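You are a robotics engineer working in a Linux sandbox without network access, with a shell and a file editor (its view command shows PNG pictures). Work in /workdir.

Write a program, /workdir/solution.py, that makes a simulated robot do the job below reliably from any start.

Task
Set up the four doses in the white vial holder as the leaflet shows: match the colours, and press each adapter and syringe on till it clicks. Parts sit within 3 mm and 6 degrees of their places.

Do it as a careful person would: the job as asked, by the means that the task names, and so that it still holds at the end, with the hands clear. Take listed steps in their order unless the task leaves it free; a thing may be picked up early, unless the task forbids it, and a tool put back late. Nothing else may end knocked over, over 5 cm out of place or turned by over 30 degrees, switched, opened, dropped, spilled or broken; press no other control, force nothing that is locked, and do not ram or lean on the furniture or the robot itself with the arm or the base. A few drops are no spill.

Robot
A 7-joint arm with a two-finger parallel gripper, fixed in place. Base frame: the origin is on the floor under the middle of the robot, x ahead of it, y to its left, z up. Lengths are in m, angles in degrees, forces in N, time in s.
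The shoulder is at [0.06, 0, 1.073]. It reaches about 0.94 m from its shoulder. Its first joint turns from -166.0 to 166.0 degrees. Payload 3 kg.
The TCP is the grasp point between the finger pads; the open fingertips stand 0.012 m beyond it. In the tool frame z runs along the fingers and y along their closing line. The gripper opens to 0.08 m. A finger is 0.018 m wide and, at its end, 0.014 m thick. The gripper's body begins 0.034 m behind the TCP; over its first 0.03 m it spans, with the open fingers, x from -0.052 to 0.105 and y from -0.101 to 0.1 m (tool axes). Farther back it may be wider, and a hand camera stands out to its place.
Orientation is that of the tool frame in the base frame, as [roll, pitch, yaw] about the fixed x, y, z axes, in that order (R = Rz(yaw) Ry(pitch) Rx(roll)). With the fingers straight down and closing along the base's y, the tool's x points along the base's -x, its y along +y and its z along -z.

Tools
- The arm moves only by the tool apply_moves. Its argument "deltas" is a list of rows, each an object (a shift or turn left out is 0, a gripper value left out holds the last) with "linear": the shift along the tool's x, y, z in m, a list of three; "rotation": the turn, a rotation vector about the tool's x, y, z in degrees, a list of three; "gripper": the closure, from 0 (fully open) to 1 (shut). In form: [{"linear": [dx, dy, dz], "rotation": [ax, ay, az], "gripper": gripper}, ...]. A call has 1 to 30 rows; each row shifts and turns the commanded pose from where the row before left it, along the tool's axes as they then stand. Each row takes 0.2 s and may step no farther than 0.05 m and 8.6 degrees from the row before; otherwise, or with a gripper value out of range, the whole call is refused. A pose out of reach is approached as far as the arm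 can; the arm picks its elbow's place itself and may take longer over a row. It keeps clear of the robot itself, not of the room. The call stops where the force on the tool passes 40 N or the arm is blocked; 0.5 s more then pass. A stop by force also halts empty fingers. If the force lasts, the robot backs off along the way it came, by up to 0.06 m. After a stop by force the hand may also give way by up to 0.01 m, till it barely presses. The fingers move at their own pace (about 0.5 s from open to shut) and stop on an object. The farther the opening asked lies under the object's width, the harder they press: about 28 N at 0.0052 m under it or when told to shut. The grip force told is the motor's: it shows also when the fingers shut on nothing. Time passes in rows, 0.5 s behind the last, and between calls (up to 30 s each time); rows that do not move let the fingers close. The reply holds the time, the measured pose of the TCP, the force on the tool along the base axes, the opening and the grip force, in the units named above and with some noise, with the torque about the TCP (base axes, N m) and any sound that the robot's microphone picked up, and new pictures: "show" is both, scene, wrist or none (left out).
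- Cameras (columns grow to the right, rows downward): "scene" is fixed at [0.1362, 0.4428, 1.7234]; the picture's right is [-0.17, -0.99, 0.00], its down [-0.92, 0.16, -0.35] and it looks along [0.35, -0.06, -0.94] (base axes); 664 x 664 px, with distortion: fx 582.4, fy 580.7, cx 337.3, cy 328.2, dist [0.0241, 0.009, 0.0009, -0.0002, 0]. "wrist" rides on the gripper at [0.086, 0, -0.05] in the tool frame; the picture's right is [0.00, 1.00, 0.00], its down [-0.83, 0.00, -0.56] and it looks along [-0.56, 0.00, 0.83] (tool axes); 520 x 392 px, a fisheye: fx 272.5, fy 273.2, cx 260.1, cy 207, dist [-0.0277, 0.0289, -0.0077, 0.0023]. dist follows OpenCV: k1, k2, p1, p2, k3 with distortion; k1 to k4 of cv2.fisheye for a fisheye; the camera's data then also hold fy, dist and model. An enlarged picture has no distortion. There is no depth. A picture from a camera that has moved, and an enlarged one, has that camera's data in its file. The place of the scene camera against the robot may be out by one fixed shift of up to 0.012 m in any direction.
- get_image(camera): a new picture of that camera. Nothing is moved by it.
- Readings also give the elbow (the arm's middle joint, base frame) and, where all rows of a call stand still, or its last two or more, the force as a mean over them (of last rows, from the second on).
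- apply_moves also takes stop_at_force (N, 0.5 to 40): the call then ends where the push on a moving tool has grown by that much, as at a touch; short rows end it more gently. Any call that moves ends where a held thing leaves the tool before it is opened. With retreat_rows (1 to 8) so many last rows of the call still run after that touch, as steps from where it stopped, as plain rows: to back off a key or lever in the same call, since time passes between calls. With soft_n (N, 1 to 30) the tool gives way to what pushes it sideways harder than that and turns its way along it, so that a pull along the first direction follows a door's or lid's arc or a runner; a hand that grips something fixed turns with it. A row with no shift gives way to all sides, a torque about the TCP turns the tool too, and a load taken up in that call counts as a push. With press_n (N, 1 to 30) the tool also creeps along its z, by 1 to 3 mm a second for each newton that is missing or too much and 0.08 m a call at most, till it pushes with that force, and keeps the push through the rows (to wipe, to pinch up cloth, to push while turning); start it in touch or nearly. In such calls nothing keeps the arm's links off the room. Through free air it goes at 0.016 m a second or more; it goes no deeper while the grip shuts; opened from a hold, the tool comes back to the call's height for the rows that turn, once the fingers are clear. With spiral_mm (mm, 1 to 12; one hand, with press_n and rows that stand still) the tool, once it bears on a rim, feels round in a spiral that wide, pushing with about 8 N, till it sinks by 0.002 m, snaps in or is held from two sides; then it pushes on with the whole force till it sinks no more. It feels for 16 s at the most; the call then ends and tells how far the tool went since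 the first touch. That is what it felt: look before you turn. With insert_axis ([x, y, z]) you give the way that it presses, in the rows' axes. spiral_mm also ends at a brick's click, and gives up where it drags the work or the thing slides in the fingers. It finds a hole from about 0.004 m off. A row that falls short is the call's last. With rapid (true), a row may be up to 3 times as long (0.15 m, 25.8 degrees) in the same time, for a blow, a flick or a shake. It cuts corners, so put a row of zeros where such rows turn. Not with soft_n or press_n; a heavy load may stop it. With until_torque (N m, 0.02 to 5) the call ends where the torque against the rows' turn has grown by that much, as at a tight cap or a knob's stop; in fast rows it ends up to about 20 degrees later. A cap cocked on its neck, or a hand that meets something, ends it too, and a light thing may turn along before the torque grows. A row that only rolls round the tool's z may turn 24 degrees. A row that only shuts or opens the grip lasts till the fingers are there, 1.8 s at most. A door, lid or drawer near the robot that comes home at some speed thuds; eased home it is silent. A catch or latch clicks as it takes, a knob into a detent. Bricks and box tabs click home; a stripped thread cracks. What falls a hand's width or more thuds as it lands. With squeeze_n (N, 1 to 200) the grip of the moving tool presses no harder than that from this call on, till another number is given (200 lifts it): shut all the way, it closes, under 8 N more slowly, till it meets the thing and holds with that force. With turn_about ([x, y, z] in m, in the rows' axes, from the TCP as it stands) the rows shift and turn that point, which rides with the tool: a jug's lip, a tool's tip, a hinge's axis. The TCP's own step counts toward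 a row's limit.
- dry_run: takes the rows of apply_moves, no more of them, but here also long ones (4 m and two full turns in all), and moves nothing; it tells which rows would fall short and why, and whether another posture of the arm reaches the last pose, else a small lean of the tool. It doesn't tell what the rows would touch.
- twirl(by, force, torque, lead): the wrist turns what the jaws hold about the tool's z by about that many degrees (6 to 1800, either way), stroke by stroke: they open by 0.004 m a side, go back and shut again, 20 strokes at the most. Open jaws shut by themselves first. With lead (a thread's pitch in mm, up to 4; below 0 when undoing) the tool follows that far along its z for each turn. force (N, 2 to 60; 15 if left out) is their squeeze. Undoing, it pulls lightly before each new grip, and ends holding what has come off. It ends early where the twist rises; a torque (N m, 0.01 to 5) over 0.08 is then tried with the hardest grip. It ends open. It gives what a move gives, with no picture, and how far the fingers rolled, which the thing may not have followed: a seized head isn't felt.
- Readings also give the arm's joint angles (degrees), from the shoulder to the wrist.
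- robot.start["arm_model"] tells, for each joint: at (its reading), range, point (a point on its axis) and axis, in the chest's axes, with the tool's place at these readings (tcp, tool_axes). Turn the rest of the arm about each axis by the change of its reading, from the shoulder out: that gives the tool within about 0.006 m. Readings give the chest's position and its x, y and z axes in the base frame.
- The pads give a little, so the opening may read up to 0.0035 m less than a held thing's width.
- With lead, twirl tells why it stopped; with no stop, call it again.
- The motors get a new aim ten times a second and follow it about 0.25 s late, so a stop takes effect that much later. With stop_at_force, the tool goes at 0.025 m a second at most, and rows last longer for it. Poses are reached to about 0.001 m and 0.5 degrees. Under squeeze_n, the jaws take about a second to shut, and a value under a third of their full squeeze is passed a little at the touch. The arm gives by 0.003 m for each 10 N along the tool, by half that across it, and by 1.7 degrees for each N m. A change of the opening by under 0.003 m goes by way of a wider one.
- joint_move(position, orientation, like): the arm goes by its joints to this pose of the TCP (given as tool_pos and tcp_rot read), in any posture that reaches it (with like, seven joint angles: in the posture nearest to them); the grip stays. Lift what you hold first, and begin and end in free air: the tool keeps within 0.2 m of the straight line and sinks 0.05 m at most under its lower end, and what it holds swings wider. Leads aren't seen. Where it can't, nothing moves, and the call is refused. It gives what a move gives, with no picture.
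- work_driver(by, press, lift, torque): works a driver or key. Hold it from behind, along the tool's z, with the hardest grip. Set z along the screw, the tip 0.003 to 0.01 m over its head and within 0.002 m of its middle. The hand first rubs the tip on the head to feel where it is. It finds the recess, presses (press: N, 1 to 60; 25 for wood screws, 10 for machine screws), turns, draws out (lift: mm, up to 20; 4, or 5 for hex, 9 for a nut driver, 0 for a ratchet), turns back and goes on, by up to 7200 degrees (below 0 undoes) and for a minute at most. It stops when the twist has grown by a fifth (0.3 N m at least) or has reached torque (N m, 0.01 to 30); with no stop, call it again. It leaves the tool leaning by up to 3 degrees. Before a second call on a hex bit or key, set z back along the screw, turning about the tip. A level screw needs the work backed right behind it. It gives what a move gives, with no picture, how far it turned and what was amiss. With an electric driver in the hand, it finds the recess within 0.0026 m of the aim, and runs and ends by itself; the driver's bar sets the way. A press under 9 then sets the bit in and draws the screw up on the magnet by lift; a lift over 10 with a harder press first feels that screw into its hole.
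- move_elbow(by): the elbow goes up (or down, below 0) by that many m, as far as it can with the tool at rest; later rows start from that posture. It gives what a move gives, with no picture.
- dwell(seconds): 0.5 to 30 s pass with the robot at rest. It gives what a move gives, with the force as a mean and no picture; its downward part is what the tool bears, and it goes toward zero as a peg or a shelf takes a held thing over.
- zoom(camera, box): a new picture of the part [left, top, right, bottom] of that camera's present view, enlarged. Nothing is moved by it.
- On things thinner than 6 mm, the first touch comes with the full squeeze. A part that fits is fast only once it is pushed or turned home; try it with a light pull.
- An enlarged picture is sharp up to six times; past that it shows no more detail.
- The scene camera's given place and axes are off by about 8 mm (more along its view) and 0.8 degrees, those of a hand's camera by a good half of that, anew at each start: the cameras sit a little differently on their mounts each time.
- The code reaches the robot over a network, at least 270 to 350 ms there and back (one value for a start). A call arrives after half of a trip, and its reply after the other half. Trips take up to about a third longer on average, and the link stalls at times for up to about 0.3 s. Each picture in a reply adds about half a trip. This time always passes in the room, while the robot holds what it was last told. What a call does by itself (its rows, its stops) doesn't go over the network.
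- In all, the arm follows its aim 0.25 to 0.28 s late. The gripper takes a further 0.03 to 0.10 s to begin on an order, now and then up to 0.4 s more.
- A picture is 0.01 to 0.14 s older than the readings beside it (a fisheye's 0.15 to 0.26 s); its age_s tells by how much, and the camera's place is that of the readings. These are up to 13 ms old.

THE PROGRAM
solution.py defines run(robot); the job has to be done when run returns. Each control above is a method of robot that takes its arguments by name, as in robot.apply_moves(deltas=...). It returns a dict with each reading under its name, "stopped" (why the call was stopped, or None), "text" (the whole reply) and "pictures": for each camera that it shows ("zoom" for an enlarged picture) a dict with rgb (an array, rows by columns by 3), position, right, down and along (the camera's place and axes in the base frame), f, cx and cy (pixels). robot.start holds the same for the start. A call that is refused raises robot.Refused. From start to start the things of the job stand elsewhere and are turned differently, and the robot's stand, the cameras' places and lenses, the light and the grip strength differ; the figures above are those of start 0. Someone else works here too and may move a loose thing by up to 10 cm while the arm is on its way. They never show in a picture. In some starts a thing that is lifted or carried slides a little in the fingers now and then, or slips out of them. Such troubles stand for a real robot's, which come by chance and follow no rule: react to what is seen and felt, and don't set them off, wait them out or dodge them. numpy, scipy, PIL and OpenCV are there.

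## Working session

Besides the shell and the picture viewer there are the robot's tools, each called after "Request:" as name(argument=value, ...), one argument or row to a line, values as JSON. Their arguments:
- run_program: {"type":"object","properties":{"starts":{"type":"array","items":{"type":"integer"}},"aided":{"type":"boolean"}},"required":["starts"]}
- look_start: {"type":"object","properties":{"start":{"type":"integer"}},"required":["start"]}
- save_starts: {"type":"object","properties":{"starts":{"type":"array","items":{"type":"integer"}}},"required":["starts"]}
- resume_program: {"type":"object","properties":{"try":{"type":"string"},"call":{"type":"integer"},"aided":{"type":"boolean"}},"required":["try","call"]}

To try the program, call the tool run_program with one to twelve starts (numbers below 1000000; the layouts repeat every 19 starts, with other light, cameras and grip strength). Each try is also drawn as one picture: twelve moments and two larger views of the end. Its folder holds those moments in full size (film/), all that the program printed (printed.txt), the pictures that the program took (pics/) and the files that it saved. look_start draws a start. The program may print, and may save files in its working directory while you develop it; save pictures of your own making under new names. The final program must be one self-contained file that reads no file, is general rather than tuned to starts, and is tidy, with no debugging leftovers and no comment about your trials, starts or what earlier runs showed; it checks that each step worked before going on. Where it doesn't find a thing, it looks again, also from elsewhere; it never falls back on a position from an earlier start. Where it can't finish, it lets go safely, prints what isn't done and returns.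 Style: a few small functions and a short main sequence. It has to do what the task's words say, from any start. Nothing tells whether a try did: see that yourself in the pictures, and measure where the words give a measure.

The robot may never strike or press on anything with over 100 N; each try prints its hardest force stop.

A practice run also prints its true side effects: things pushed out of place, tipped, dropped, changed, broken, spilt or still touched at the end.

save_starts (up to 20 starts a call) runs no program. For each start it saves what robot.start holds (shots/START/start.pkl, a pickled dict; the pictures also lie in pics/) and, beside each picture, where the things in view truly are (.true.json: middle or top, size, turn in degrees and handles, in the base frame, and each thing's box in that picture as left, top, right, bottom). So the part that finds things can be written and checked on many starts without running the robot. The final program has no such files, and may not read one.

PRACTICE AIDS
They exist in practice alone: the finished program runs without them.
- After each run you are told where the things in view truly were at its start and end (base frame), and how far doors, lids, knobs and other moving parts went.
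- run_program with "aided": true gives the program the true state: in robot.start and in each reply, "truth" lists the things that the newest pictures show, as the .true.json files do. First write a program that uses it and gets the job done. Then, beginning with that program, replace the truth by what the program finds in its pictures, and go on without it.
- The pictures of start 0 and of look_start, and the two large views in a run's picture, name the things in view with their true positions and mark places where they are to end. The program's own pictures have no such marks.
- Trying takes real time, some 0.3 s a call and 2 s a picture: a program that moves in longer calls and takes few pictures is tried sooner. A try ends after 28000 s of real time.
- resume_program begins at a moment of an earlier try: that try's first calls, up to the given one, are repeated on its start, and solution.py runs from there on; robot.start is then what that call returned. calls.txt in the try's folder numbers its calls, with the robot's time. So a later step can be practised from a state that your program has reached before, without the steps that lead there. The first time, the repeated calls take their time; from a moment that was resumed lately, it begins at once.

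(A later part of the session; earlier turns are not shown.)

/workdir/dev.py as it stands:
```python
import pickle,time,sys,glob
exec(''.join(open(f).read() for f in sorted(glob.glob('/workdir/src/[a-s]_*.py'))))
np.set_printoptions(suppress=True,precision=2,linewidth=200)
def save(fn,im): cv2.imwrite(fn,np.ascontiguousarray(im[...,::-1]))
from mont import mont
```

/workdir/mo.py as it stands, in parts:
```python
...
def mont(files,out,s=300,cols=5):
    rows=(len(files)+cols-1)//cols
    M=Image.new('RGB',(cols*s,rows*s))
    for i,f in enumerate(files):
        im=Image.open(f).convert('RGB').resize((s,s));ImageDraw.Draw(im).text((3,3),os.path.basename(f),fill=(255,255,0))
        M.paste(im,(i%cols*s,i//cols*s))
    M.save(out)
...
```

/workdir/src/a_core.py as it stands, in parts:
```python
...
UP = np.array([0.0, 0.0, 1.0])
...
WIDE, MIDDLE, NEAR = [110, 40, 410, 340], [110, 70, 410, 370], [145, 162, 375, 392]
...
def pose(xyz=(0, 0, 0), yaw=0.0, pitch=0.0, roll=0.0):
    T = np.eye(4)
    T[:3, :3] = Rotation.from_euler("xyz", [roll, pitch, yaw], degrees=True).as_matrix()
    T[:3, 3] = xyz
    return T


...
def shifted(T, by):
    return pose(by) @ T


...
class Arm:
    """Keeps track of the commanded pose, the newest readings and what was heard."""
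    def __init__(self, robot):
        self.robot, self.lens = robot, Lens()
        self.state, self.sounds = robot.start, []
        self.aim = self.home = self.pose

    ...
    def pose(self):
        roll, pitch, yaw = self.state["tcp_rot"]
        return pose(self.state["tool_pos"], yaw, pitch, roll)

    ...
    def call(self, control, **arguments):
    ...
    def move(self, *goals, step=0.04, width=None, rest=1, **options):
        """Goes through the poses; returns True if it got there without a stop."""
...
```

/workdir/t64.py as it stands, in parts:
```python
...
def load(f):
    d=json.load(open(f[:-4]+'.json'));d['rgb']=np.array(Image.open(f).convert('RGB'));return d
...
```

View /workdir/runs/039_start1041/film.png

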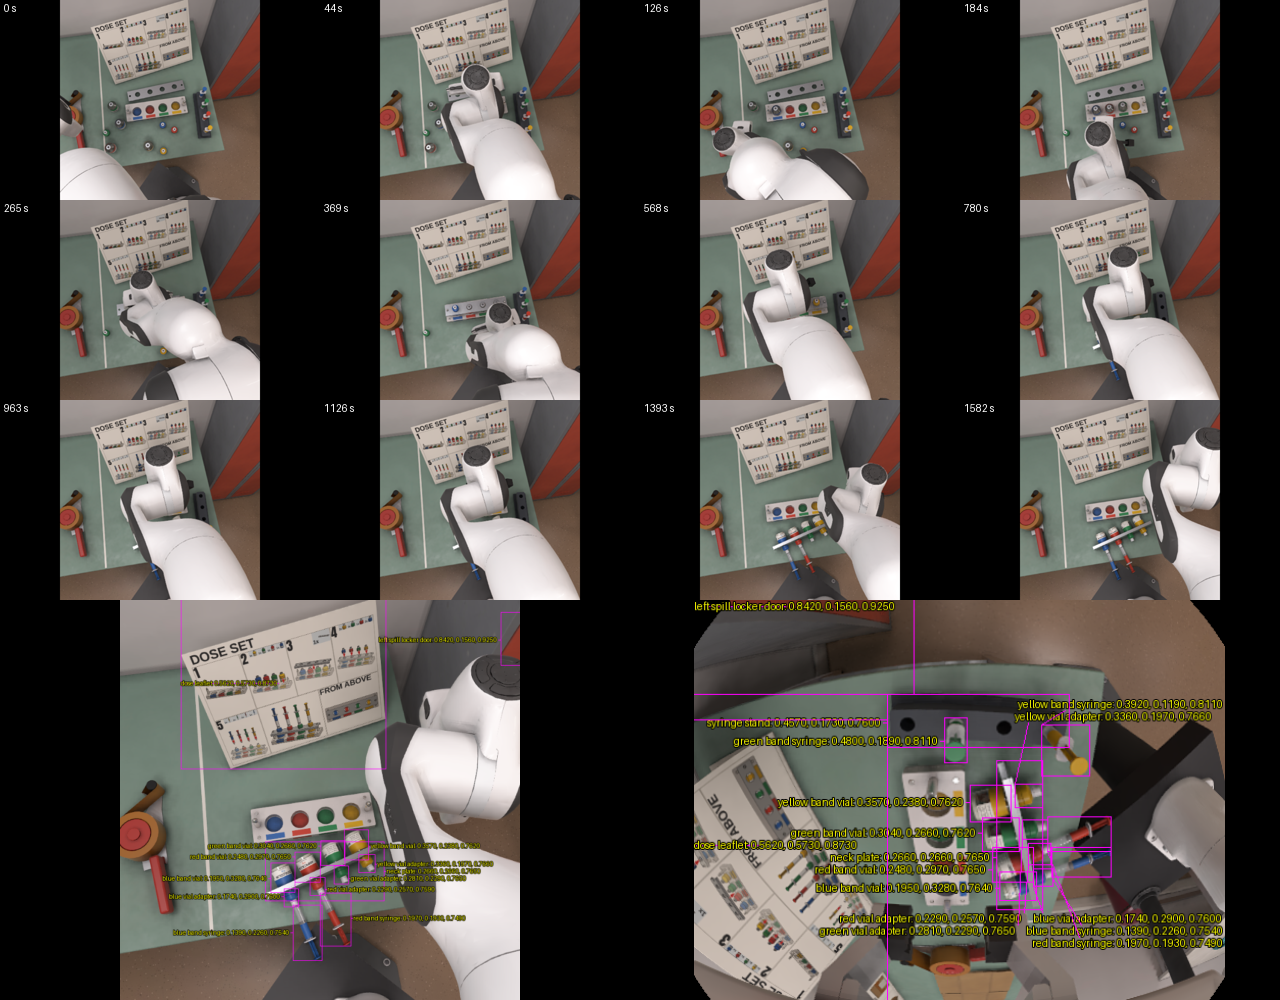

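```bash
cd /workdir; cat t31.py; cat mo.py; python t31.py runs/039_start1041 275 307
```

```text
from dev import *
L=pickle.load(open(sys.argv[1]+'/log.pkl','rb'))
for i in range(int(sys.argv[2])-1,min(len(L),int(sys.argv[3]))):
    l=L[i];r=l['reply']
    if 'tool_pos' in r:
        print(i+1,len(l['arguments'].get('deltas',[])),l['arguments'].get('stop_at_force',''),'aim',(l.get('after',l['aim'])[:3,3]*1000).round(1),'pos',np.array(r['tool_pos'])*1000,r['tcp_rot'][:2],'F',r['force'],r['grip_width'],r['grasp_force'],(r['stopped'] or '')[:60],r.get('heard',''))
from PIL import Image, ImageDraw
import glob,sys,os
def mont(files,out,s=300,cols=5):
    rows=(len(files)+cols-1)//cols
    M=Image.new('RGB',(cols*s,rows*s))
    for i,f in enumerate(files):
        im=Image.open(f).convert('RGB').resize((s,s));ImageDraw.Draw(im).text((3,3),os.path.basename(f),fill=(255,255,0))
        M.paste(im,(i%cols*s,i//cols*s))
    M.save(out)
if __name__=='__main__':
    fs=[f for f in sorted(glob.glob(sys.argv[1]+'/pics/*.png')) if int(sys.argv[2])<=int(os.path.basename(f)[:3])<=int(sys.argv[3])]
    print([os.path.basename(f) for f in fs]); mont(fs[:20],'tmp/m.png')
275 5 4 aim [438.  157.3 854.4] pos [438.4 157.1 854.7] [179.9, -0.1] F [-0.1, 0.6, 0.2] 0.0282 0.0  
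276 1  aim [438.  157.3 854.4] pos [438.5 157.1 854.8] [179.9, -0.1] F [0.1, -0.4, -0.1] 0.0101 35.1  
278 9  aim [438.  157.3 904.4] pos [438.2 156.1 903.4] [179.9, -0.1] F [-0.3, 0.1, -0.5] 0.01 34.7  
280 20  aim [330.9 387.1 981.2] pos [328.8 385.9 981.3] [179.6, 0.2] F [-0.4, 0.6, 0.6] 0.01 34.8  
282 2 5 aim [331.  387.1 976.3] pos [332.8 387.2 975.4] [179.1, 0.4] F [0.8, -0.3, 0.7] 0.0099 35.2  
283 2 5 aim [331.  387.1 970.8] pos [330.5 386.9 970.6] [179.1, 0.4] F [-0.1, 0.7, 0.0] 0.0099 34.8  
284 2 5 aim [331.  387.1 966.3] pos [330.6 387.3 967. ] [179.1, 0.4] F [0.7, -0.1, -0.3] 0.0099 34.7  
285 11 12 aim [332.  387.4 953.4] pos [332.  387.4 953.4] [179.2, 0.3] F [-0.3, -0.6, 1.9] 0.0099 35.1 stopped in row 8: the force on the tool changed by as much a snap
287 1  aim [331.  387.1 953.4] pos [332.  387.5 953.6] [179.2, 0.4] F [-0.2, 0.1, -0.2] 0.0277 0.1  
288 3  aim [331.  387.1 993.4] pos [332.4 387.5 992.5] [179.2, 0.4] F [0.9, -0.5, -4.6] 0.0277 0.0  
289 13  aim [480.7 194.7 905. ] pos [483.5 195.5 904.6] [-179.7, 0.0] F [0.3, -0.2, 0.2] 0.0596 0.0  
291 3  aim [480.9 193.2 889.8] pos [483.7 194.4 890.1] [-179.7, 0.0] F [-0.4, -0.1, 0.5] 0.0278 0.2  
292 3 5 aim [480.9 193.2 882. ] pos [480.2 191.9 882.6] [179.8, 0.0] F [-0.2, -0.5, 0.7] 0.0278 0.0  
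293 3 5 aim [480.9 193.2 874.2] pos [480.7 194.2 873.3] [179.8, 0.0] F [0.1, -0.6, -0.3] 0.0278 0.1  
294 2 5 aim [480.9 193.2 865.8] pos [480.5 192.4 866.3] [-179.7, 0.0] F [0.2, 0.5, -0.5] 0.0278 0.1  
295 5 4 aim [480.9 193.2 854.8] pos [481.  193.5 855.1] [179.8, 0.0] F [0.5, 0.3, -0.2] 0.0278 0.0  
296 1  aim [480.9 193.2 854.8] pos [480.9 193.5 855.2] [179.8, 0.0] F [-0.1, 0.5, 0.3] 0.0104 34.8  
298 9  aim [480.9 193.2 904.8] pos [480.5 193.3 905.2] [179.8, 0.0] F [-0.3, -0.6, 0.9] 0.0104 35.3  
300 17  aim [374.5 343.3 968.8] pos [372.7 343.  968.6] [-180.0, 0.6] F [-0.3, 0.2, -0.3] 0.0104 35.3  
302 2 5 aim [374.5 343.3 963.6] pos [375.  343.5 963.7] [180.0, 0.6] F [0.1, -0.1, -0.1] 0.0104 34.6  
303 2 5 aim [374.5 343.3 958.7] pos [375.1 343.4 957.6] [179.9, 0.6] F [-0.8, 0.1, 0.3] 0.0104 35.2  
304 1 5 aim [374.5 343.3 953.7] pos [374.4 343.  954.1] [-179.6, 0.5] F [-0.3, -0.2, -0.4] 0.0104 35.3  
305 11 12 aim [374.5 343.3 925.7] pos [373.5 345.2 926.4] [-179.5, 1.0] F [-1.2, -0.1, -0.5] 0.0104 34.9  
307 9  aim [374.5 343.3 968. ] pos [373.7 344.  969. ] [180.0, 1.1] F [-0.2, -0.3, -0.8] 0.0104 35.0  
```

```bash
cd /workdir; python mo.py runs/039_start1041 276 307; ls runs/039_start1041/pics | sed -n 1,200p | tr '\n' ' '
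```

```text
['276_zoom.png', '281_zoom.png', '284_zoom.png', '287_zoom.png', '295_zoom.png', '297_zoom.png', '299_zoom.png', '304_zoom.png']
000_scene.json 000_scene.png 000_wrist.json 000_wrist.png 003_wrist.json 003_wrist.png 006_wrist.json 006_wrist.png 009_wrist.json 009_wrist.png 012_wrist.json 012_wrist.png 014_wrist.json 014_wrist.png 017_wrist.json 017_wrist.png 019_wrist.json 019_wrist.png 022_wrist.json 022_wrist.png 024_wrist.json 024_wrist.png 027_wrist.json 027_wrist.png 029_wrist.json 029_wrist.png 032_wrist.json 032_wrist.png 035_zoom.json 035_zoom.png 043_zoom.json 043_zoom.png 046_zoom.json 046_zoom.png 048_zoom.json 048_zoom.png 055_zoom.json 055_zoom.png 060_zoom.json 060_zoom.png 068_zoom.json 068_zoom.png 070_zoom.json 070_zoom.png 073_zoom.json 073_zoom.png 079_zoom.json 079_zoom.png 083_zoom.json 083_zoom.png 091_zoom.json 091_zoom.png 094_zoom.json 094_zoom.png 096_zoom.json 096_zoom.png 102_zoom.json 102_zoom.png 107_zoom.json 107_zoom.png 115_zoom.json 115_zoom.png 117_zoom.json 117_zoom.png 120_zoom.json 120_zoom.png 125_zoom.json 125_zoom.png 130_zoom.json 130_zoom.png 133_zoom.json 133_zoom.png 137_zoom.json 137_zoom.png 139_zoom.json 139_zoom.png 147_zoom.json 147_zoom.png 149_zoom.json 149_zoom.png 152_zoom.json 152_zoom.png 157_zoom.json 157_zoom.png 162_zoom.json 162_zoom.png 165_zoom.json 165_zoom.png 173_zoom.json 173_zoom.png 175_zoom.json 175_zoom.png 177_zoom.json 177_zoom.png 182_zoom.json 182_zoom.png 187_zoom.json 187_zoom.png 189_zoom.json 189_zoom.png 193_zoom.json 193_zoom.png 200_zoom.json 200_zoom.png 202_zoom.json 202_zoom.png 204_zoom.json 204_zoom.png 210_zoom.json 210_zoom.png 214_zoom.json 214_zoom.png 222_zoom.json 222_zoom.png 224_zoom.json 224_zoom.png 226_zoom.json 226_zoom.png 232_zoom.json 232_zoom.png 236_zoom.json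 236_zoom.png 244_zoom.json 244_zoom.png 247_zoom.json 247_zoom.png 249_zoom.json 249_zoom.png 254_zoom.json 254_zoom.png 259_zoom.json 259_zoom.png 266_zoom.json 266_zoom.png 268_zoom.json 268_zoom.png 270_zoom.json 270_zoom.png 276_zoom.json 276_zoom.png 281_zoom.json 281_zoom.png 284_zoom.json 284_zoom.png 287_zoom.json 287_zoom.png 295_zoom.json 295_zoom.png 297_zoom.json 297_zoom.png 299_zoom.json 299_zoom.png 304_zoom.json 304_zoom.png 309_zoom.json 309_zoom.png 316_zoom.json 316_zoom.png 318_zoom.json 318_zoom.png 320_zoom.json 320_zoom.png 325_zoom.json 325_zoom.png 330_zoom.json 330_zoom.png 337_zoom.json 337_zoom.png 339_zoom.json 339_zoom.png 341_zoom.json 341_zoom.png 347_zoom.json 347_zoom.png 349_zoom.json 349_zoom.png 354_zoom.json 354_zoom.png 356_zoom.json 356_zoom.png 361_zoom.json 361_zoom.png 363_zoom.json 363_zoom.png 369_zoom.json 369_zoom.png 371_zoom.json 371_zoom.png 376_zoom.json 376_zoom.png 378_zoom.json 378_zoom.png 383_zoom.json 383_zoom.png 385_zoom.json 385_zoom.png 391_zoom.json 391_zoom.png 393_zoom.json 393_zoom.png 
```

```bash
cd /workdir; sed -n 270,300p runs/039_start1041/calls.txt | cut -c1-150; python mo.py runs/039_start1041 400 470
```

```text
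270 539.5 s zoom
271 541.5 s apply_moves
272 542.7 s apply_moves
273 544.0 s apply_moves
274 545.2 s apply_moves
275 547.1 s apply_moves
276 548.3 s apply_moves
277 548.7 s zoom
278 551.8 s apply_moves
279 552.1 s zoom
280 560.4 s apply_moves
281 560.8 s zoom
282 562.5 s apply_moves
283 563.7 s apply_moves
284 565.0 s apply_moves
285 567.4 s apply_moves
286 567.7 s zoom
287 569.6 s apply_moves
288 571.1 s apply_moves
289 575.6 s apply_moves
290 575.9 s zoom
291 577.9 s apply_moves
292 579.3 s apply_moves
293 580.7 s apply_moves
294 582.0 s apply_moves
295 583.8 s apply_moves
296 585.1 s apply_moves
297 585.4 s zoom
298 588.5 s apply_moves
299 588.8 s zoom
300 593.7 s apply_moves
['400_zoom.png', '405_zoom.png', '408_zoom.png', '414_zoom.png', '420_wrist.png', '423_wrist.png', '425_wrist.png', '427_wrist.png', '429_wrist.png', '431_wrist.png', '434_wrist.png', '436_zoom.png', '443_zoom.png', '445_zoom.png', '447_zoom.png', '452_zoom.png', '454_zoom.png', '460_zoom.png', '462_zoom.png', '467_zoom.png', '469_zoom.png']
```

```bash
cd /workdir; python - <<'E'
from mo import *
import glob
fs=[f for f in sorted(glob.glob('runs/039_start1041/pics/*.png'), key=lambda f:int(os.path.basename(f).split('_')[0])) if 519<=int(os.path.basename(f).split('_')[0])<=610]
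print(fs)
mont(fs[:15],'tmp/m.png',s=380,cols=4)
E
```

```text
['runs/039_start1041/pics/519_zoom.png', 'runs/039_start1041/pics/526_wrist.png', 'runs/039_start1041/pics/529_wrist.png', 'runs/039_start1041/pics/531_wrist.png', 'runs/039_start1041/pics/533_wrist.png', 'runs/039_start1041/pics/535_wrist.png', 'runs/039_start1041/pics/537_wrist.png', 'runs/039_start1041/pics/540_wrist.png', 'runs/039_start1041/pics/542_zoom.png', 'runs/039_start1041/pics/549_zoom.png', 'runs/039_start1041/pics/551_zoom.png', 'runs/039_start1041/pics/553_zoom.png', 'runs/039_start1041/pics/558_zoom.png', 'runs/039_start1041/pics/560_zoom.png', 'runs/039_start1041/pics/565_zoom.png', 'runs/039_start1041/pics/568_zoom.png', 'runs/039_start1041/pics/573_zoom.png', 'runs/039_start1041/pics/575_zoom.png', 'runs/039_start1041/pics/580_zoom.png', 'runs/039_start1041/pics/582_zoom.png', 'runs/039_start1041/pics/587_zoom.png', 'runs/039_start1041/pics/589_zoom.png', 'runs/039_start1041/pics/594_zoom.png', 'runs/039_start1041/pics/596_zoom.png', 'runs/039_start1041/pics/602_zoom.png', 'runs/039_start1041/pics/604_zoom.png', 'runs/039_start1041/pics/609_zoom.png']
```

View /workdir/tmp/m.png

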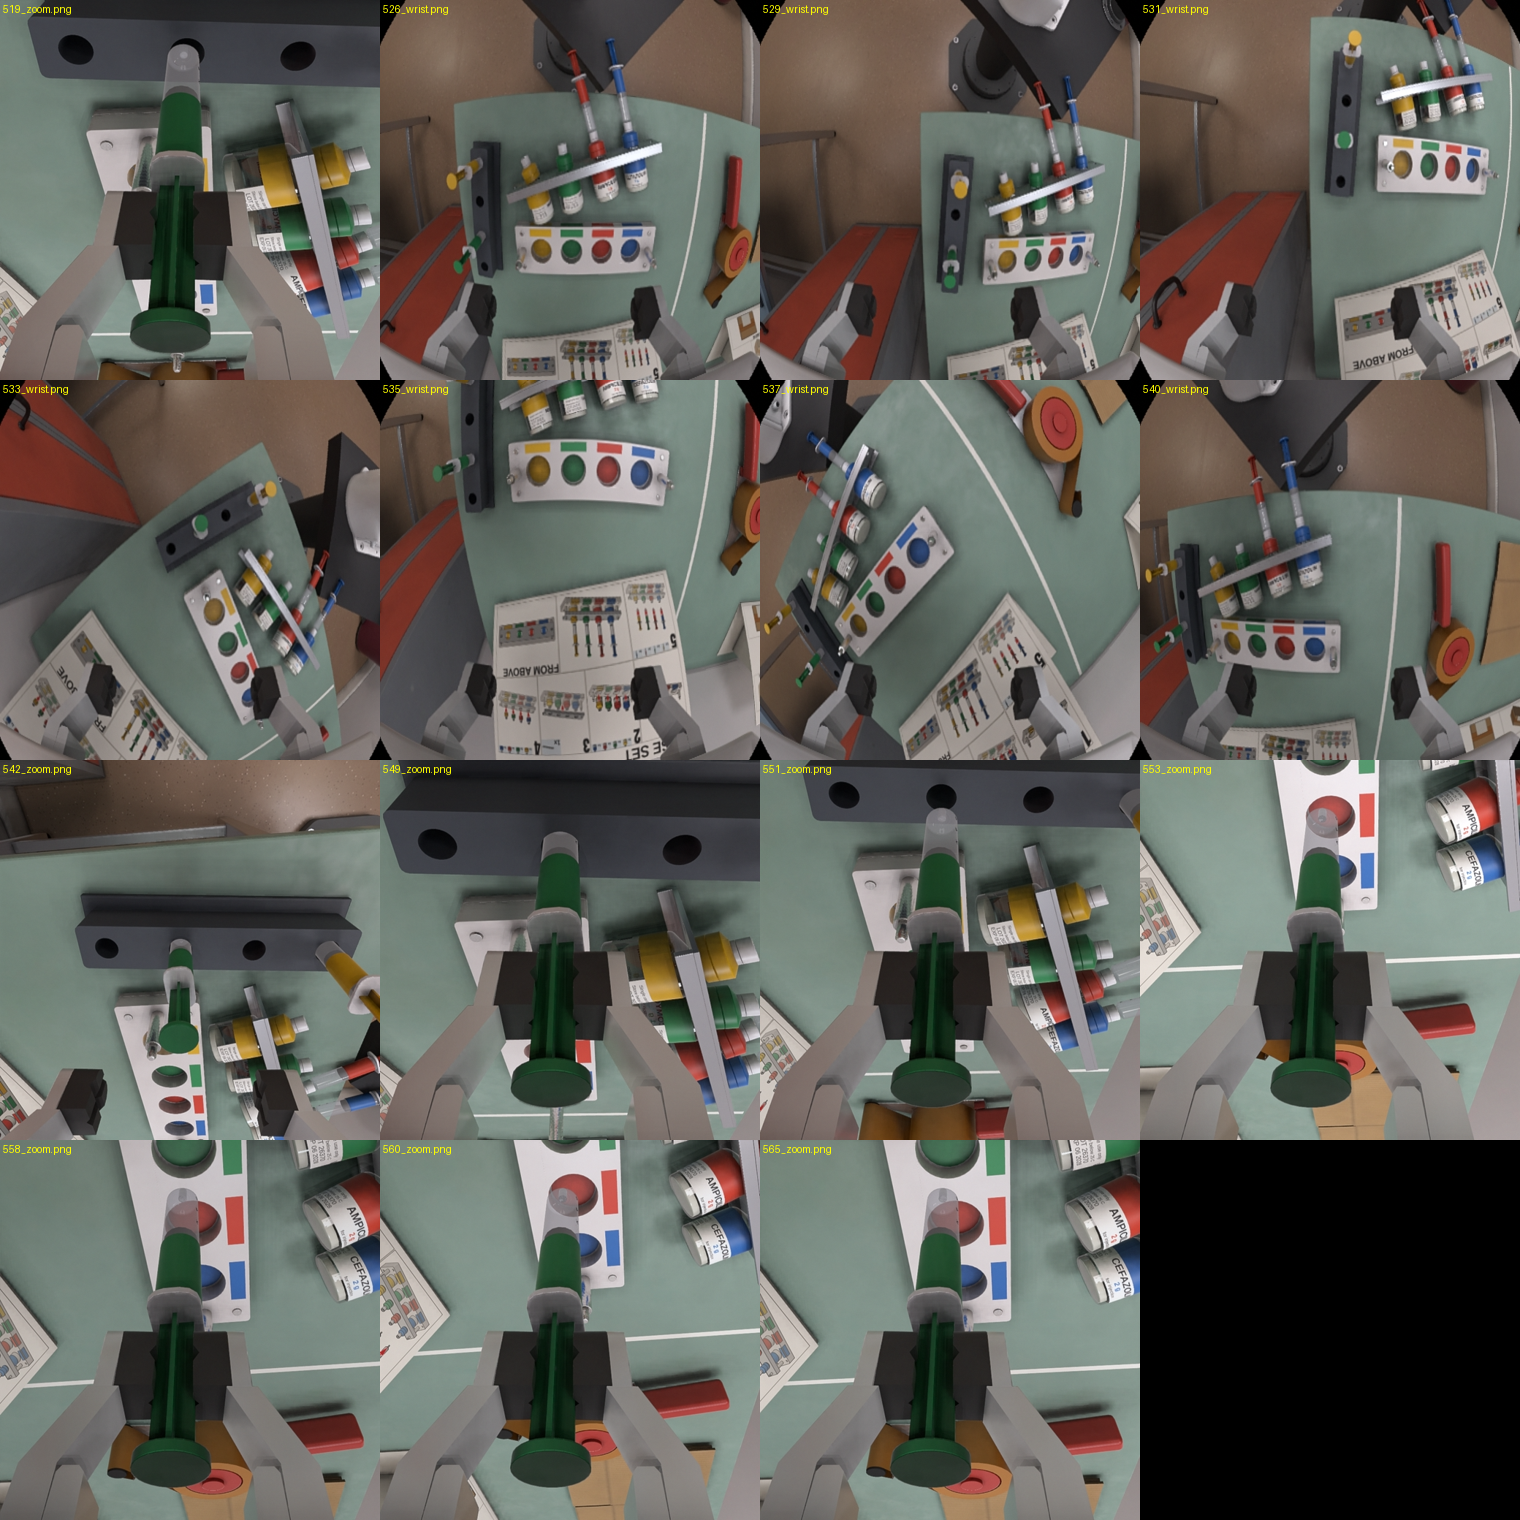

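```bash
cd /workdir; cat > mc.py <<'E'
from mo import *
run,a,b=sys.argv[1],int(sys.argv[2]),int(sys.argv[3])
fs=sorted([f for f in glob.glob(run+'/pics/*.png') if not os.path.basename(f).startswith('000')], key=lambda f:int(os.path.basename(f).split('_')[0]))
calls=[int(l.split()[0]) for l in open(run+'/calls.txt') if l.split() and l.split()[0].isdigit() and ('zoom' in l or 'get_image' in l)]
print(len(fs),len(calls))
sel=[(c,f) for c,f in zip(calls,fs) if a<=c<=b]
print([(c,os.path.basename(f)) for c,f in sel])
mont([f for c,f in sel][:12],'tmp/m.png',s=400,cols=min(4,len(sel)))
E
python mc.py runs/039_start1041 270 302
```

```text
253 253
[(270, '309_zoom.png'), (277, '316_zoom.png'), (279, '318_zoom.png'), (281, '320_zoom.png'), (286, '325_zoom.png'), (290, '330_zoom.png'), (297, '337_zoom.png'), (299, '339_zoom.png'), (301, '341_zoom.png')]
```

View /workdir/tmp/m.png

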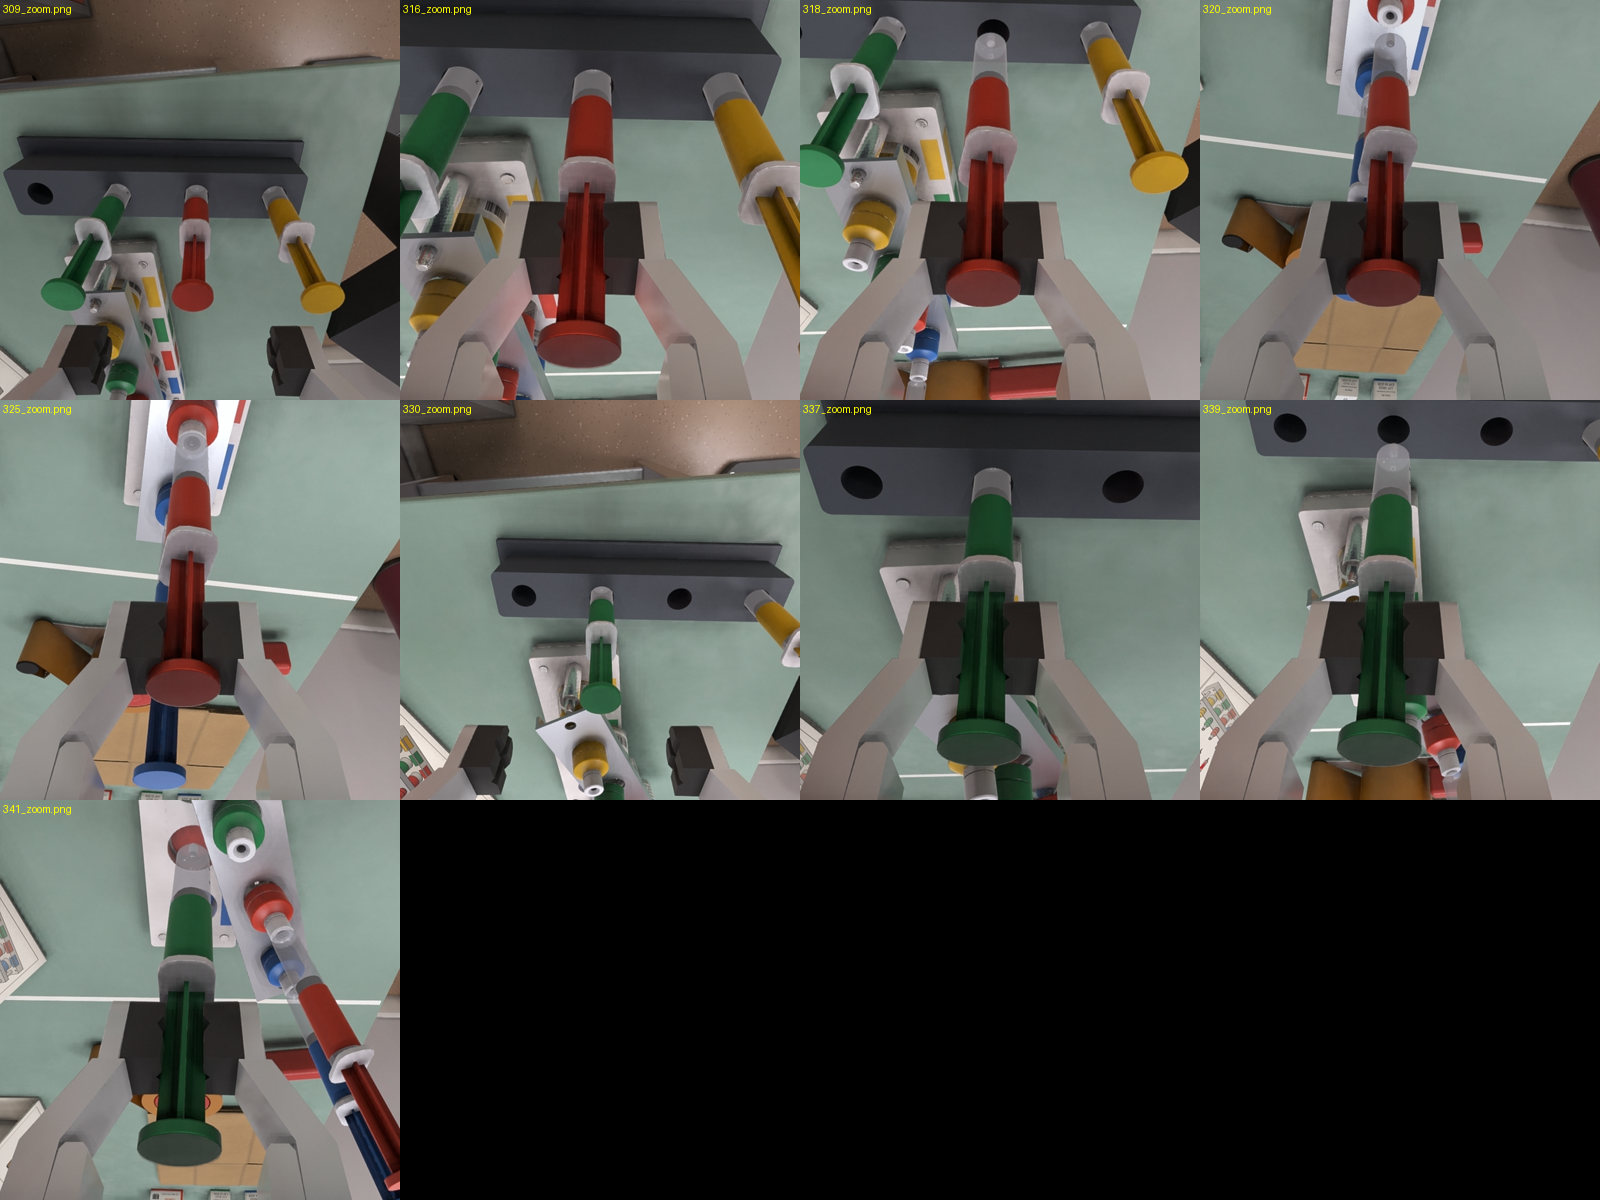

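```bash
cd /workdir; cat build.sh final.sh src/z_dev.py src/y_exp.py; grep -l STOP runs/03[5-9]_*/notes.txt; grep -B3 -A2 STOP runs/03[89]_*/notes.txt | cut -c1-170; python t31.py runs/039_start1041 204 212
```

```text
#!/bin/bash
cd /workdir; cat src/[a-s]_*.py $@ > solution.py; python3 -m pyflakes solution.py 2>/dev/null; python3 -m py_compile solution.py
#!/bin/sh
cat src/[a-s]_*.py | grep -v -E '^\s*(debug\(|change = inv)' > solution.py


import pickle, time
np.set_printoptions(suppress=True, precision=1, linewidth=200)
LOG = []
NOTES = open("notes.txt", "w")


def debug(*things):
    def show(t):
        if isinstance(t, np.ndarray):
            return str((t * 1000).round(1))
        return "%.4f" % t if isinstance(t, (float, np.floating)) else str(t)
    print("[%d]" % len(LOG), *map(show, things), file=NOTES, flush=True)


plain_call, plain_move, plain_run = Arm.call, Arm.move, run


def logged_call(self, control, **arguments):
    reply = plain_call(self, control, **arguments)
    LOG.append(dict(control=control, arguments=arguments, aim=self.aim, reply=dict(reply)))
    if reply.get("stopped") and ("stop_at_force" not in arguments or "leaves" in str(reply["stopped"])):
        debug("STOP", reply["stopped"])
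    if "heard" in reply and reply["heard"] != "snap":
        debug("HEARD", reply["heard"])
    return reply


def logged_move(self, *goals, **options):
    done = plain_move(self, *goals, **options)
    LOG[-1]["after"] = self.aim
    return done


def run(robot):
    Arm.call, Arm.move = logged_call, logged_move
    try:
        plain_run(robot)
    finally:
        pickle.dump(LOG, open("log.pkl", "wb"))


def run(robot):
    arm = Arm(robot)
    def show(tag):
        s = arm.state
        print(tag, s["time"], s["joint angles"], s["tool_pos"], s["tcp_rot"], s["elbow"], s.get("stopped"))
    show("start")
    r = arm.call("move_elbow", by=0.2)
    print(r["text"])
    show("elbow")
    r = arm.call("move_elbow", by=0.2)
    show("elbow2")
    T = arm.aim
    J = list(arm.state["joint angles"])
    like = [J[0] + J[2], J[1], 0, J[3], 0, J[5], J[6]]
    r = arm.call("joint_move", position=robot.start["tool_pos"], orientation=robot.start["tcp_rot"], like=like)
    print(r["text"])
    show("joint")
runs/035_start57/notes.txt
runs/036_start92/notes.txt
runs/036_start94/notes.txt
runs/038_start1003/notes.txt
runs/039_start1003/notes.txt
runs/039_start1015/notes.txt
runs/039_start1041/notes.txt
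runs/038_start1003/notes.txt-[83]   pressed [ 0.6 -0.2  0.3] 0.4000 []
runs/038_start1003/notes.txt-[85] pick vial 3 -10 0 0 0.0540
runs/038_start1003/notes.txt-[87]   hover 0.9444 [-0.1  0.5  0.5] 1.1000
runs/038_start1003/notes.txt:[93] STOP stopped in row 1: the force on the tool passed its limit at 40 N (the readings are from after the stop); the commanded pose is now 
runs/038_start1003/notes.txt-[94]   held 0.0196 0.9900 [-0.1  1.1  0. ] tilt -0.4 yaw 0.0 [0. 0. 0.]
runs/038_start1003/notes.txt-[95]   weight [0.18, 0.0, -0.06]
--
runs/039_start1003/notes.txt-[63]   pressed [ 0.  -0.7 -0.1] 0.5000 []
runs/039_start1003/notes.txt-[65] pick vial 2 -10 0 0 0.0420
runs/039_start1003/notes.txt-[67]   hover 0.9333 [ 0.9 -1.7  0.4] 0.8000
runs/039_start1003/notes.txt:[73] STOP stopped in row 1: the force on the tool passed its limit at 40 N (the readings are from after the stop); the commanded pose is now 
runs/039_start1003/notes.txt-[75]   held 0.0193 0.9400 [ 0.3 -2.1 -0.2] tilt -0.8 yaw -0.0 [0. 0. 0.]
runs/039_start1003/notes.txt-[76]   weight [0.17, -0.06, -0.43]
--
runs/039_start1015/notes.txt-[64]   pressed [ 0.4  0.4 -0. ] 0.4000 []
runs/039_start1015/notes.txt-[66] pick vial 2 -10 0 0 0.0217
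runs/039_start1015/notes.txt-[68]   hover 0.9111 [0.8 0.2 0.3] 0.7000
runs/039_start1015/notes.txt:[74] STOP stopped in row 1: the force on the tool passed its limit at 40 N (the readings are from after the stop); the commanded pose is now 
runs/039_start1015/notes.txt-[76]   held 0.0194 0.9300 [ 0.5 -0.1 -0.5] tilt -0.6 yaw -0.0 [0. 0. 0.]
runs/039_start1015/notes.txt-[77]   weight [-0.01, -0.05, -0.27]
--
runs/039_start1041/notes.txt-[199]   pressed [0.1 0.2 0.2] 0.2000 ['snap']
runs/039_start1041/notes.txt-[201] pick adapter 2 -90 0 0 0.0262
runs/039_start1041/notes.txt-[203]   hover 0.9670 [-0.5  1.8 -0.5] 0.3000
runs/039_start1041/notes.txt:[209] STOP stopped in row 1: the force on the tool passed its limit at 40 N (the readings are from after the stop); the commanded pose is now
runs/039_start1041/notes.txt-[211]   held 0.0142 0.9300 [0.5 0.7 0.4] tilt -0.2 yaw 0.0 [0. 0. 0.]
runs/039_start1041/notes.txt-[212]   weight [-0.17, -0.27, 0.11]
204 3  aim [123.5 484.9 809.5] pos [122.7 482.2 807.7] [179.9, 0.1] F [0.7, 0.3, -0.1] 0.0299 0.1  
205 2 5 aim [123.5 484.9 800.3] pos [123.8 485.7 800.7] [179.9, 0.0] F [-0.3, -1.1, -0.4] 0.0299 0.1  
206 2 5 aim [123.5 484.9 793.1] pos [124.5 485.7 793.8] [179.9, 0.1] F [0.7, 0.6, 0.8] 0.0299 0.0  
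207 3 5 aim [123.5 484.9 785.5] pos [122.6 484.8 785.2] [-179.6, 0.0] F [-1.3, -0.3, 0.8] 0.0299 0.1  
208 5 4 aim [123.5 484.9 774.5] pos [124.1 485.6 773.4] [179.9, 0.1] F [0.6, -0.3, -0.7] 0.0299 0.1  
209 1  aim [124.4 485.7 774.2] pos [124.4 485.7 774.2] [179.9, 0.1] F [0.8, 0.3, 1.2] 0.0143 4.3 stopped in row 1: the force on the tool passed its limit at  
210 1  aim [124.4 485.7 774.2] pos [124.4 485.7 774.3] [179.9, 0.1] F [0.2, 0.7, 1.4] 0.0142 35.0  
212 5  aim [124.4 485.7 784.2] pos [124.2 485.9 784.2] [179.9, 0.1] F [0.5, -0.3, -0.1] 0.0142 35.1  
```

```bash
cd /workdir; python rep.py runs/039_* | cut -c1-260
```

```text
039_start1003 OK worst [np.float64(1.4), 1] calls 334 t 613.4
   [73] STOP stopped in row 1: the force on the tool passed its limit at 40 N (the readings are from after the stop); the commanded pose is now the measured one
   extra presses 1
039_start1008 OK worst [np.float64(1.4), 1] calls 328 t 604.5
   extra presses 1
039_start1012 OK worst [np.float64(1.9), 1] calls 334 t 623.5
   [299]   held 0.0100 0.9200 [  0.3   0.5 -11.5] tilt -0.2 yaw -2.1 [0. 0. 8.]
   extra presses 1
039_start1013 OK worst [np.float64(1.9), 1] calls 306 t 582.4
039_start1014 OK worst [np.float64(1.4), 1] calls 312 t 597.8
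039_start1015 OK worst [np.float64(1.4), 1] calls 313 t 627.9
   [74] STOP stopped in row 1: the force on the tool passed its limit at 40 N (the readings are from after the stop); the commanded pose is now the measured one
   [179]   held 0.0137 0.8300 [2.3 0.4 0.3] tilt -7.3 yaw -0.1 [-4.  0. -3.]
   [199]   held 0.0138 0.7800 [3.  0.2 4.7] tilt -0.6 yaw 0.0 [ 4.  0. -3.]
   [219]   held 0.0143 0.8000 [ 2.9 -0.   0.7] tilt -7.1 yaw -0.0 [0. 0. 0.]
039_start1016 OK worst [np.float64(1.5), 0] calls 332 t 641.9
   extra presses 1
039_start1017 OK worst [np.float64(2.3), 1] calls 327 t 673.1
   [216]   held 0.0144 0.6900 [-2.8 -0.3  2.5] tilt 7.8 yaw -0.1 [ 4.  0. 13.]
   extra presses 1
039_start1018 OK worst [np.float64(1.3), 1] calls 328 t 627.6
   [195]   held 0.0139 0.8100 [ 3.2 -0.1  4. ] tilt -0.3 yaw 0.0 [ 4.  0. -3.]
   extra presses 1
039_start1019 OK worst [np.float64(1.0), 0] calls 348 t 708.4
   [26] blue band vial moved [-25. -70.   0.] tilt 0 (last seen 25)
   [27] TROUBLE vial 0 it is no longer where it was seen
   extra presses 1
039_start1022 OK worst [np.float64(2.0), 1] calls 335 t 675.0
   [201]   held 0.0147 0.7500 [ 4.3 -0.1  4. ] tilt -0.4 yaw -0.0 [ 4.  0. -3.]
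   [221]   held 0.0143 0.7500 [3.7 0.1 3.5] tilt 0.0 yaw -0.0 [ 4.  0. -3.]
   [241]   held 0.0145 0.8800 [ 2.8 -0.1  0.1] tilt -7.0 yaw 0.1 [0. 0. 0.]
   extra presses 1
039_start1041 BAD ['blue band vial 139mm 96deg', 'red band vial 123mm 98deg', 'green band vial 106mm 86deg'] worst [np.float64(290.4), 98] calls 884 t 1581.8
   [288] blue band vial moved [-6. -7. 49.] tilt 12 (last seen 287)
   [288] green band vial moved [-3. -1. 22.] tilt 13 (last seen 287)
   [288] yellow band vial moved [-1.  0.  8.] tilt 4 (last seen 287)
   [288] blue vial adapter moved [  1. -13.  49.] tilt 13 (last seen 287)
   [288] blue band syringe moved [ 12. -25.  47.] tilt 13 (last seen 287)
   [288] green vial adapter moved [ 4. -8. 21.] tilt 13 (last seen 287)
   [209] STOP stopped in row 1: the force on the tool passed its limit at 40 N (the readings are from after the stop); the commanded pose is now the measured one
   [240]   held 0.0141 0.8400 [ 3.7 -0.   0.4] tilt -7.5 yaw 0.0 [0. 0. 0.]
   [279]   held 0.0100 0.9200 [ -0.5   2.  -12.7] tilt 0.2 yaw -9.8 [ 0.  0. 13.]
   [363] TROUBLE syringe 2 it would not go in
   [464] TROUBLE syringe 2 it would not go in
   [566] TROUBLE syringe 2 it would not go in
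   [668] TROUBLE syringe 2 it would not go in
   [770] TROUBLE syringe 2 it would not go in
   [872] TROUBLE syringe 2 it would not go in
   extra presses 59
```

```bash
cd /workdir; cat > src/y_hook.py <<'E'


def run(robot):
    arm = Arm(robot)
    def show(tag):
        reply = arm.call("zoom", camera="wrist", box=NEAR)
        s = arm.state
        print(tag, s["tool_pos"], s["force"], s.get("mean force"), s["grip_width"], s.get("stopped"),
              [(t["name"], t.get("middle"), t.get("turn")) for t in reply.get("truth", []) if t["name"] == "red band syringe"])
    show("start")
    arm.move(width=0.028)
    show("open")
    for _ in range(4):
        arm.move(shifted(arm.aim, 0.003 * UP), rest=3)
        show("up")
    arm.move(width=0.06, rest=3)
    show("wide")
E
python - <<'E'
import pickle
L=pickle.load(open('/workdir/runs/039_start1041/log.pkl','rb'))
r=L[285]['reply'];print(r.keys());
for i in (284,285,286,287):
    print(i+1,[t for t in L[i]['reply'].get('truth',[]) if t['name']=='red band syringe'])
E
```

```text
dict_keys(['stopped', 'text', '1.74 times; it has an f, cx and cy of its own', 'truth', 'pictures'])
285 [{'name': 'red band syringe', 'centre': [0.331, 0.388, 0.897], 'size': [0.028, 0.018, 0.13], 'yaw': -48.0, 'tilt': 1, 'foot_top_z': [0.832, 0.962]}]
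286 [{'name': 'red band syringe', 'centre': [0.331, 0.388, 0.897], 'size': [0.028, 0.018, 0.13], 'yaw': -48.0, 'tilt': 1, 'foot_top_z': [0.832, 0.962]}]
287 [{'name': 'red band syringe', 'centre': [0.327, 0.383, 0.897], 'size': [0.028, 0.018, 0.13], 'yaw': -48.0, 'tilt': 2, 'foot_top_z': [0.832, 0.963]}]
288 [{'name': 'red band syringe', 'centre': [0.326, 0.381, 0.936], 'size': [0.028, 0.018, 0.13], 'yaw': -48.0, 'tilt': 1, 'foot_top_z': [0.871, 1.001]}]
```

```bash
cd /workdir; cat > src/y_hook.py <<'E'


def run(robot):
    arm = Arm(robot)
    def show(tag):
        reply = arm.call("zoom", camera="wrist", box=NEAR)
        s = arm.state
        print(tag, s["tool_pos"], s["force"], s.get("mean force"), s["grip_width"], s.get("stopped"),
              [(t["centre"], t["tilt"]) for t in reply.get("truth", []) if t["name"] == "red band syringe"])
    arm.state = arm.call("dwell", seconds=0.5)
    show("start")
    for w in (0.02, 0.028, 0.036, 0.045, 0.06):
        arm.move(width=w, rest=3)
        show("open")
    arm.move(shifted(arm.aim, 0.01 * UP), rest=3)
    show("up")
E
sed -i 's/^        self.aim = self.home = self.pose$/        self.aim = self.home = self.pose/' src/a_core.py; ./build.sh src/y_hook.py
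```

```text
(no output)
```

Request:
resume_program(
  try="039_start1041",
  call=285,
  aided=true,
)

```text
start 1041: the program ran to its end; ended at 576 s after 14 calls; force stops 0; side effects: none; picture: runs/040_start1041/film.png
truly, at the start (base frame, m): neck plate middle [0.427, 0.424, 0.746], turned -41.0 degrees; blue band vial middle [0.192, 0.454, 0.775], turned 95.0 degrees; red band vial middle [0.085, 0.419, 0.775], turned 150.0 degrees; green band vial middle [0.236, 0.536, 0.775], turned -131.0 degrees; yellow band vial middle [0.191, 0.289, 0.775], turned 28.0 degrees; blue vial adapter middle [0.307, 0.296, 0.757], turned -133.0 degrees; blue band syringe middle [0.523, 0.229, 0.811], turned -50.0 degrees; red vial adapter middle [0.32, 0.239, 0.757], turned 21.0 degrees; red band syringe middle [0.439, 0.157, 0.811], turned -50.0 degrees; green vial adapter middle [0.123, 0.484, 0.757], turned -36.0 degrees; green band syringe middle [0.482, 0.193, 0.811], turned -50.0 degrees; yellow vial adapter middle [0.213, 0.224, 0.757], turned -142.0 degrees; yellow band syringe middle [0.394, 0.121, 0.811], turned -50.0 degrees; red tape gun middle [0.062, 0.626, 0.769], turned 55.0 degrees; brown ward carton right wall middle [-0.122, 0.761, 0.744], turned to 2.0 degrees (shut 90.0, open 0.0); brown ward carton right bottom flap middle [-0.184, 0.7, 0.744], turned to -0.0 degrees (shut 90.0, open 0.0)
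truly, at the end (base frame, m): neck plate middle [0.351, 0.366, 0.799], turned -45.0 degrees; yellow band vial middle [0.417, 0.299, 0.781], turned -123.0 degrees; blue vial adapter middle [0.285, 0.432, 0.824], turned -134.0 degrees; blue band syringe middle [0.285, 0.432, 0.897], turned -45.0 degrees; red vial adapter middle [0.329, 0.386, 0.824], turned 23.0 degrees; red band syringe middle [0.33, 0.387, 0.897], turned -46.0 degrees; green vial adapter middle [0.373, 0.344, 0.824], turned -36.0 degrees; green band syringe middle [0.48, 0.193, 0.811], turned -50.0 degrees; yellow vial adapter middle [0.417, 0.3, 0.825], turned -125.0 degrees; yellow band syringe middle [0.394, 0.121, 0.811], turned -50.0 degrees; dose leaflet middle [0.562, 0.573, 0.873], turned -34.0 degrees; syringe stand middle [0.459, 0.175, 0.76], turned -50.0 degrees; red tape gun middle [0.062, 0.626, 0.769], turned 55.0 degrees
truly, parts that move: brown ward carton right wall turns from 90 (shut) to 0 (open) degrees: 2 at the start, 2 to 2 on the way, 2 at the end; brown ward carton right bottom flap turns from 90 (shut) to 0 (open) degrees: -0 at the start, -0 to -0 on the way, -0 at the end; left spill locker door turns from 0 (shut) to 105 (open) degrees: 0 at the start, 0 to 0 on the way, 0 at the end; brown ward carton right top flap turns from 90 (shut) to 0 (open) degrees: -0 at the start, -0 to -0 on the way, -0 at the end
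start [0.3327, 0.3885, 0.9518] [-0.8, 0.0, 0.3] [-0.08, -0.4, 0.4] 0.0099 None [([0.331, 0.388, 0.897], 1)]
open [0.3319, 0.3878, 0.9516] [0.5, -0.1, 1.0] [-0.11, -0.04, 0.03] 0.0202 None [([0.33, 0.387, 0.897], 1)]
open [0.3319, 0.3878, 0.9516] [0.3, -0.1, 0.0] [0.07, -0.11, -0.02] 0.028 None [([0.33, 0.387, 0.897], 1)]
open [0.3319, 0.3878, 0.9516] [0.2, -0.4, 0.1] [0.04, -0.19, 0.25] 0.036 None [([0.33, 0.387, 0.897], 1)]
open [0.3319, 0.3878, 0.9516] [-0.1, -0.7, 0.4] [-0.03, 0.11, 0.01] 0.0454 None [([0.33, 0.387, 0.897], 1)]
open [0.3319, 0.3878, 0.9516] [-1.1, -0.1, 0.2] [-0.06, -0.06, -0.02] 0.0602 None [([0.33, 0.387, 0.897], 1)]
up [0.3328, 0.3882, 0.9621] [0.3, 0.3, -0.2] [0.01, 0.07, 0.08] 0.0602 None [([0.33, 0.387, 0.897], 1)]
```

```bash
cd /workdir; cat > src/y_hook.py <<'E'


def run(robot):
    arm = Arm(robot)
    arm.call("dwell", seconds=0.5)
    base = arm.aim = arm.pose
    for mode in ({}, {"squeeze_n": 60}):
        stops, times, grips = 0, [], []
        for k in range(50):
            arm.move(base @ pose((0, 0.0015 * (-1) ** k, 0)), rest=0)
            t = arm.state["time"]
            stops += not arm.move(width=0, **mode)
            times.append(arm.state["time"] - t)
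            grips.append(arm.state["grasp_force"])
            arm.move(width=0.036)
        print(mode, stops, np.mean(times), np.round(grips[:12], 0), min(grips))
    arm.move(shifted(base, 0.05 * UP))
    for force in (1.0, 1.5, 2.0):
        stops = 0
        for k in range(10):
            stops += not arm.move(shifted(base, 0.09 * UP), step=0.005, rest=0, stop_at_force=force)
            arm.move(shifted(base, 0.05 * UP))
        print(force, stops)
E
./build.sh src/y_hook.py
```

```text
(no output)
```

Request:
resume_program(
  try="039_start1003",
  call=72,
)

```text
start 1003: the program ran to its end; ended at 624 s after 362 calls; force stops 0; side effects: none; picture: runs/041_start1003/film.png
truly, at the start (base frame, m): neck plate middle [0.427, 0.424, 0.746], turned -41.0 degrees; blue band vial middle [0.192, 0.454, 0.775], turned 95.0 degrees; red band vial middle [0.085, 0.419, 0.775], turned 150.0 degrees; green band vial middle [0.236, 0.536, 0.775], turned -131.0 degrees; yellow band vial middle [0.191, 0.289, 0.775], turned 28.0 degrees; blue vial adapter middle [0.307, 0.296, 0.757], turned -133.0 degrees; blue band syringe middle [0.523, 0.229, 0.811], turned -50.0 degrees; red vial adapter middle [0.32, 0.239, 0.757], turned 21.0 degrees; red band syringe middle [0.439, 0.157, 0.811], turned -50.0 degrees; green vial adapter middle [0.123, 0.484, 0.757], turned -36.0 degrees; green band syringe middle [0.482, 0.193, 0.811], turned -50.0 degrees; yellow vial adapter middle [0.213, 0.224, 0.757], turned -142.0 degrees; yellow band syringe middle [0.394, 0.121, 0.811], turned -50.0 degrees; red tape gun middle [0.062, 0.626, 0.769], turned 55.0 degrees
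truly, at the end (base frame, m): neck plate middle [0.427, 0.424, 0.746], turned -41.0 degrees; blue band vial middle [0.285, 0.431, 0.781], turned 90.0 degrees; red band vial middle [0.085, 0.419, 0.775], turned 150.0 degrees; green band vial middle [0.232, 0.545, 0.775], turned -130.0 degrees; yellow band vial middle [0.191, 0.289, 0.775], turned 28.0 degrees; blue vial adapter middle [0.307, 0.296, 0.757], turned -133.0 degrees; blue band syringe middle [0.523, 0.229, 0.811], turned -50.0 degrees; red vial adapter middle [0.32, 0.239, 0.757], turned 21.0 degrees; red band syringe middle [0.439, 0.157, 0.811], turned -50.0 degrees; green vial adapter middle [0.123, 0.484, 0.757], turned -36.0 degrees; green band syringe middle [0.482, 0.193, 0.811], turned -50.0 degrees; yellow band syringe middle [0.394, 0.121, 0.811], turned -50.0 degrees; red tape gun middle [0.062, 0.626, 0.769], turned 55.0 degrees; dose leaflet middle [0.562, 0.573, 0.873], turned -34.0 degrees; brown ward carton right top flap middle [-0.06, 0.823, 0.744], turned to -0.0 degrees (shut 90.0, open 0.0); brown ward carton right wall middle [-0.122, 0.761, 0.744], turned to 2.0 degrees (shut 90.0, open 0.0)
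truly, parts that move: left spill locker door turns from 0 (shut) to 105 (open) degrees: 0 at the start, 0 to 0 on the way, 0 at the end; brown ward carton right wall turns from 90 (shut) to 0 (open) degrees: 2 at the start, 2 to 2 on the way, 2 at the end; brown ward carton right top flap turns from 90 (shut) to 0 (open) degrees: -0 at the start, -0 to -0 on the way, -0 at the end
{} 0 1.1939999999999986 [23. 23. 23. 23. 23. 24. 23. 23. 23. 23. 23. 23.] 22.2
{'squeeze_n': 60} 0 1.1980000000000017 [23. 23. 23. 23. 23. 23. 23. 23. 23. 23. 22. 23.] 22.2
1.0 0
1.5 0
2.0 0
```

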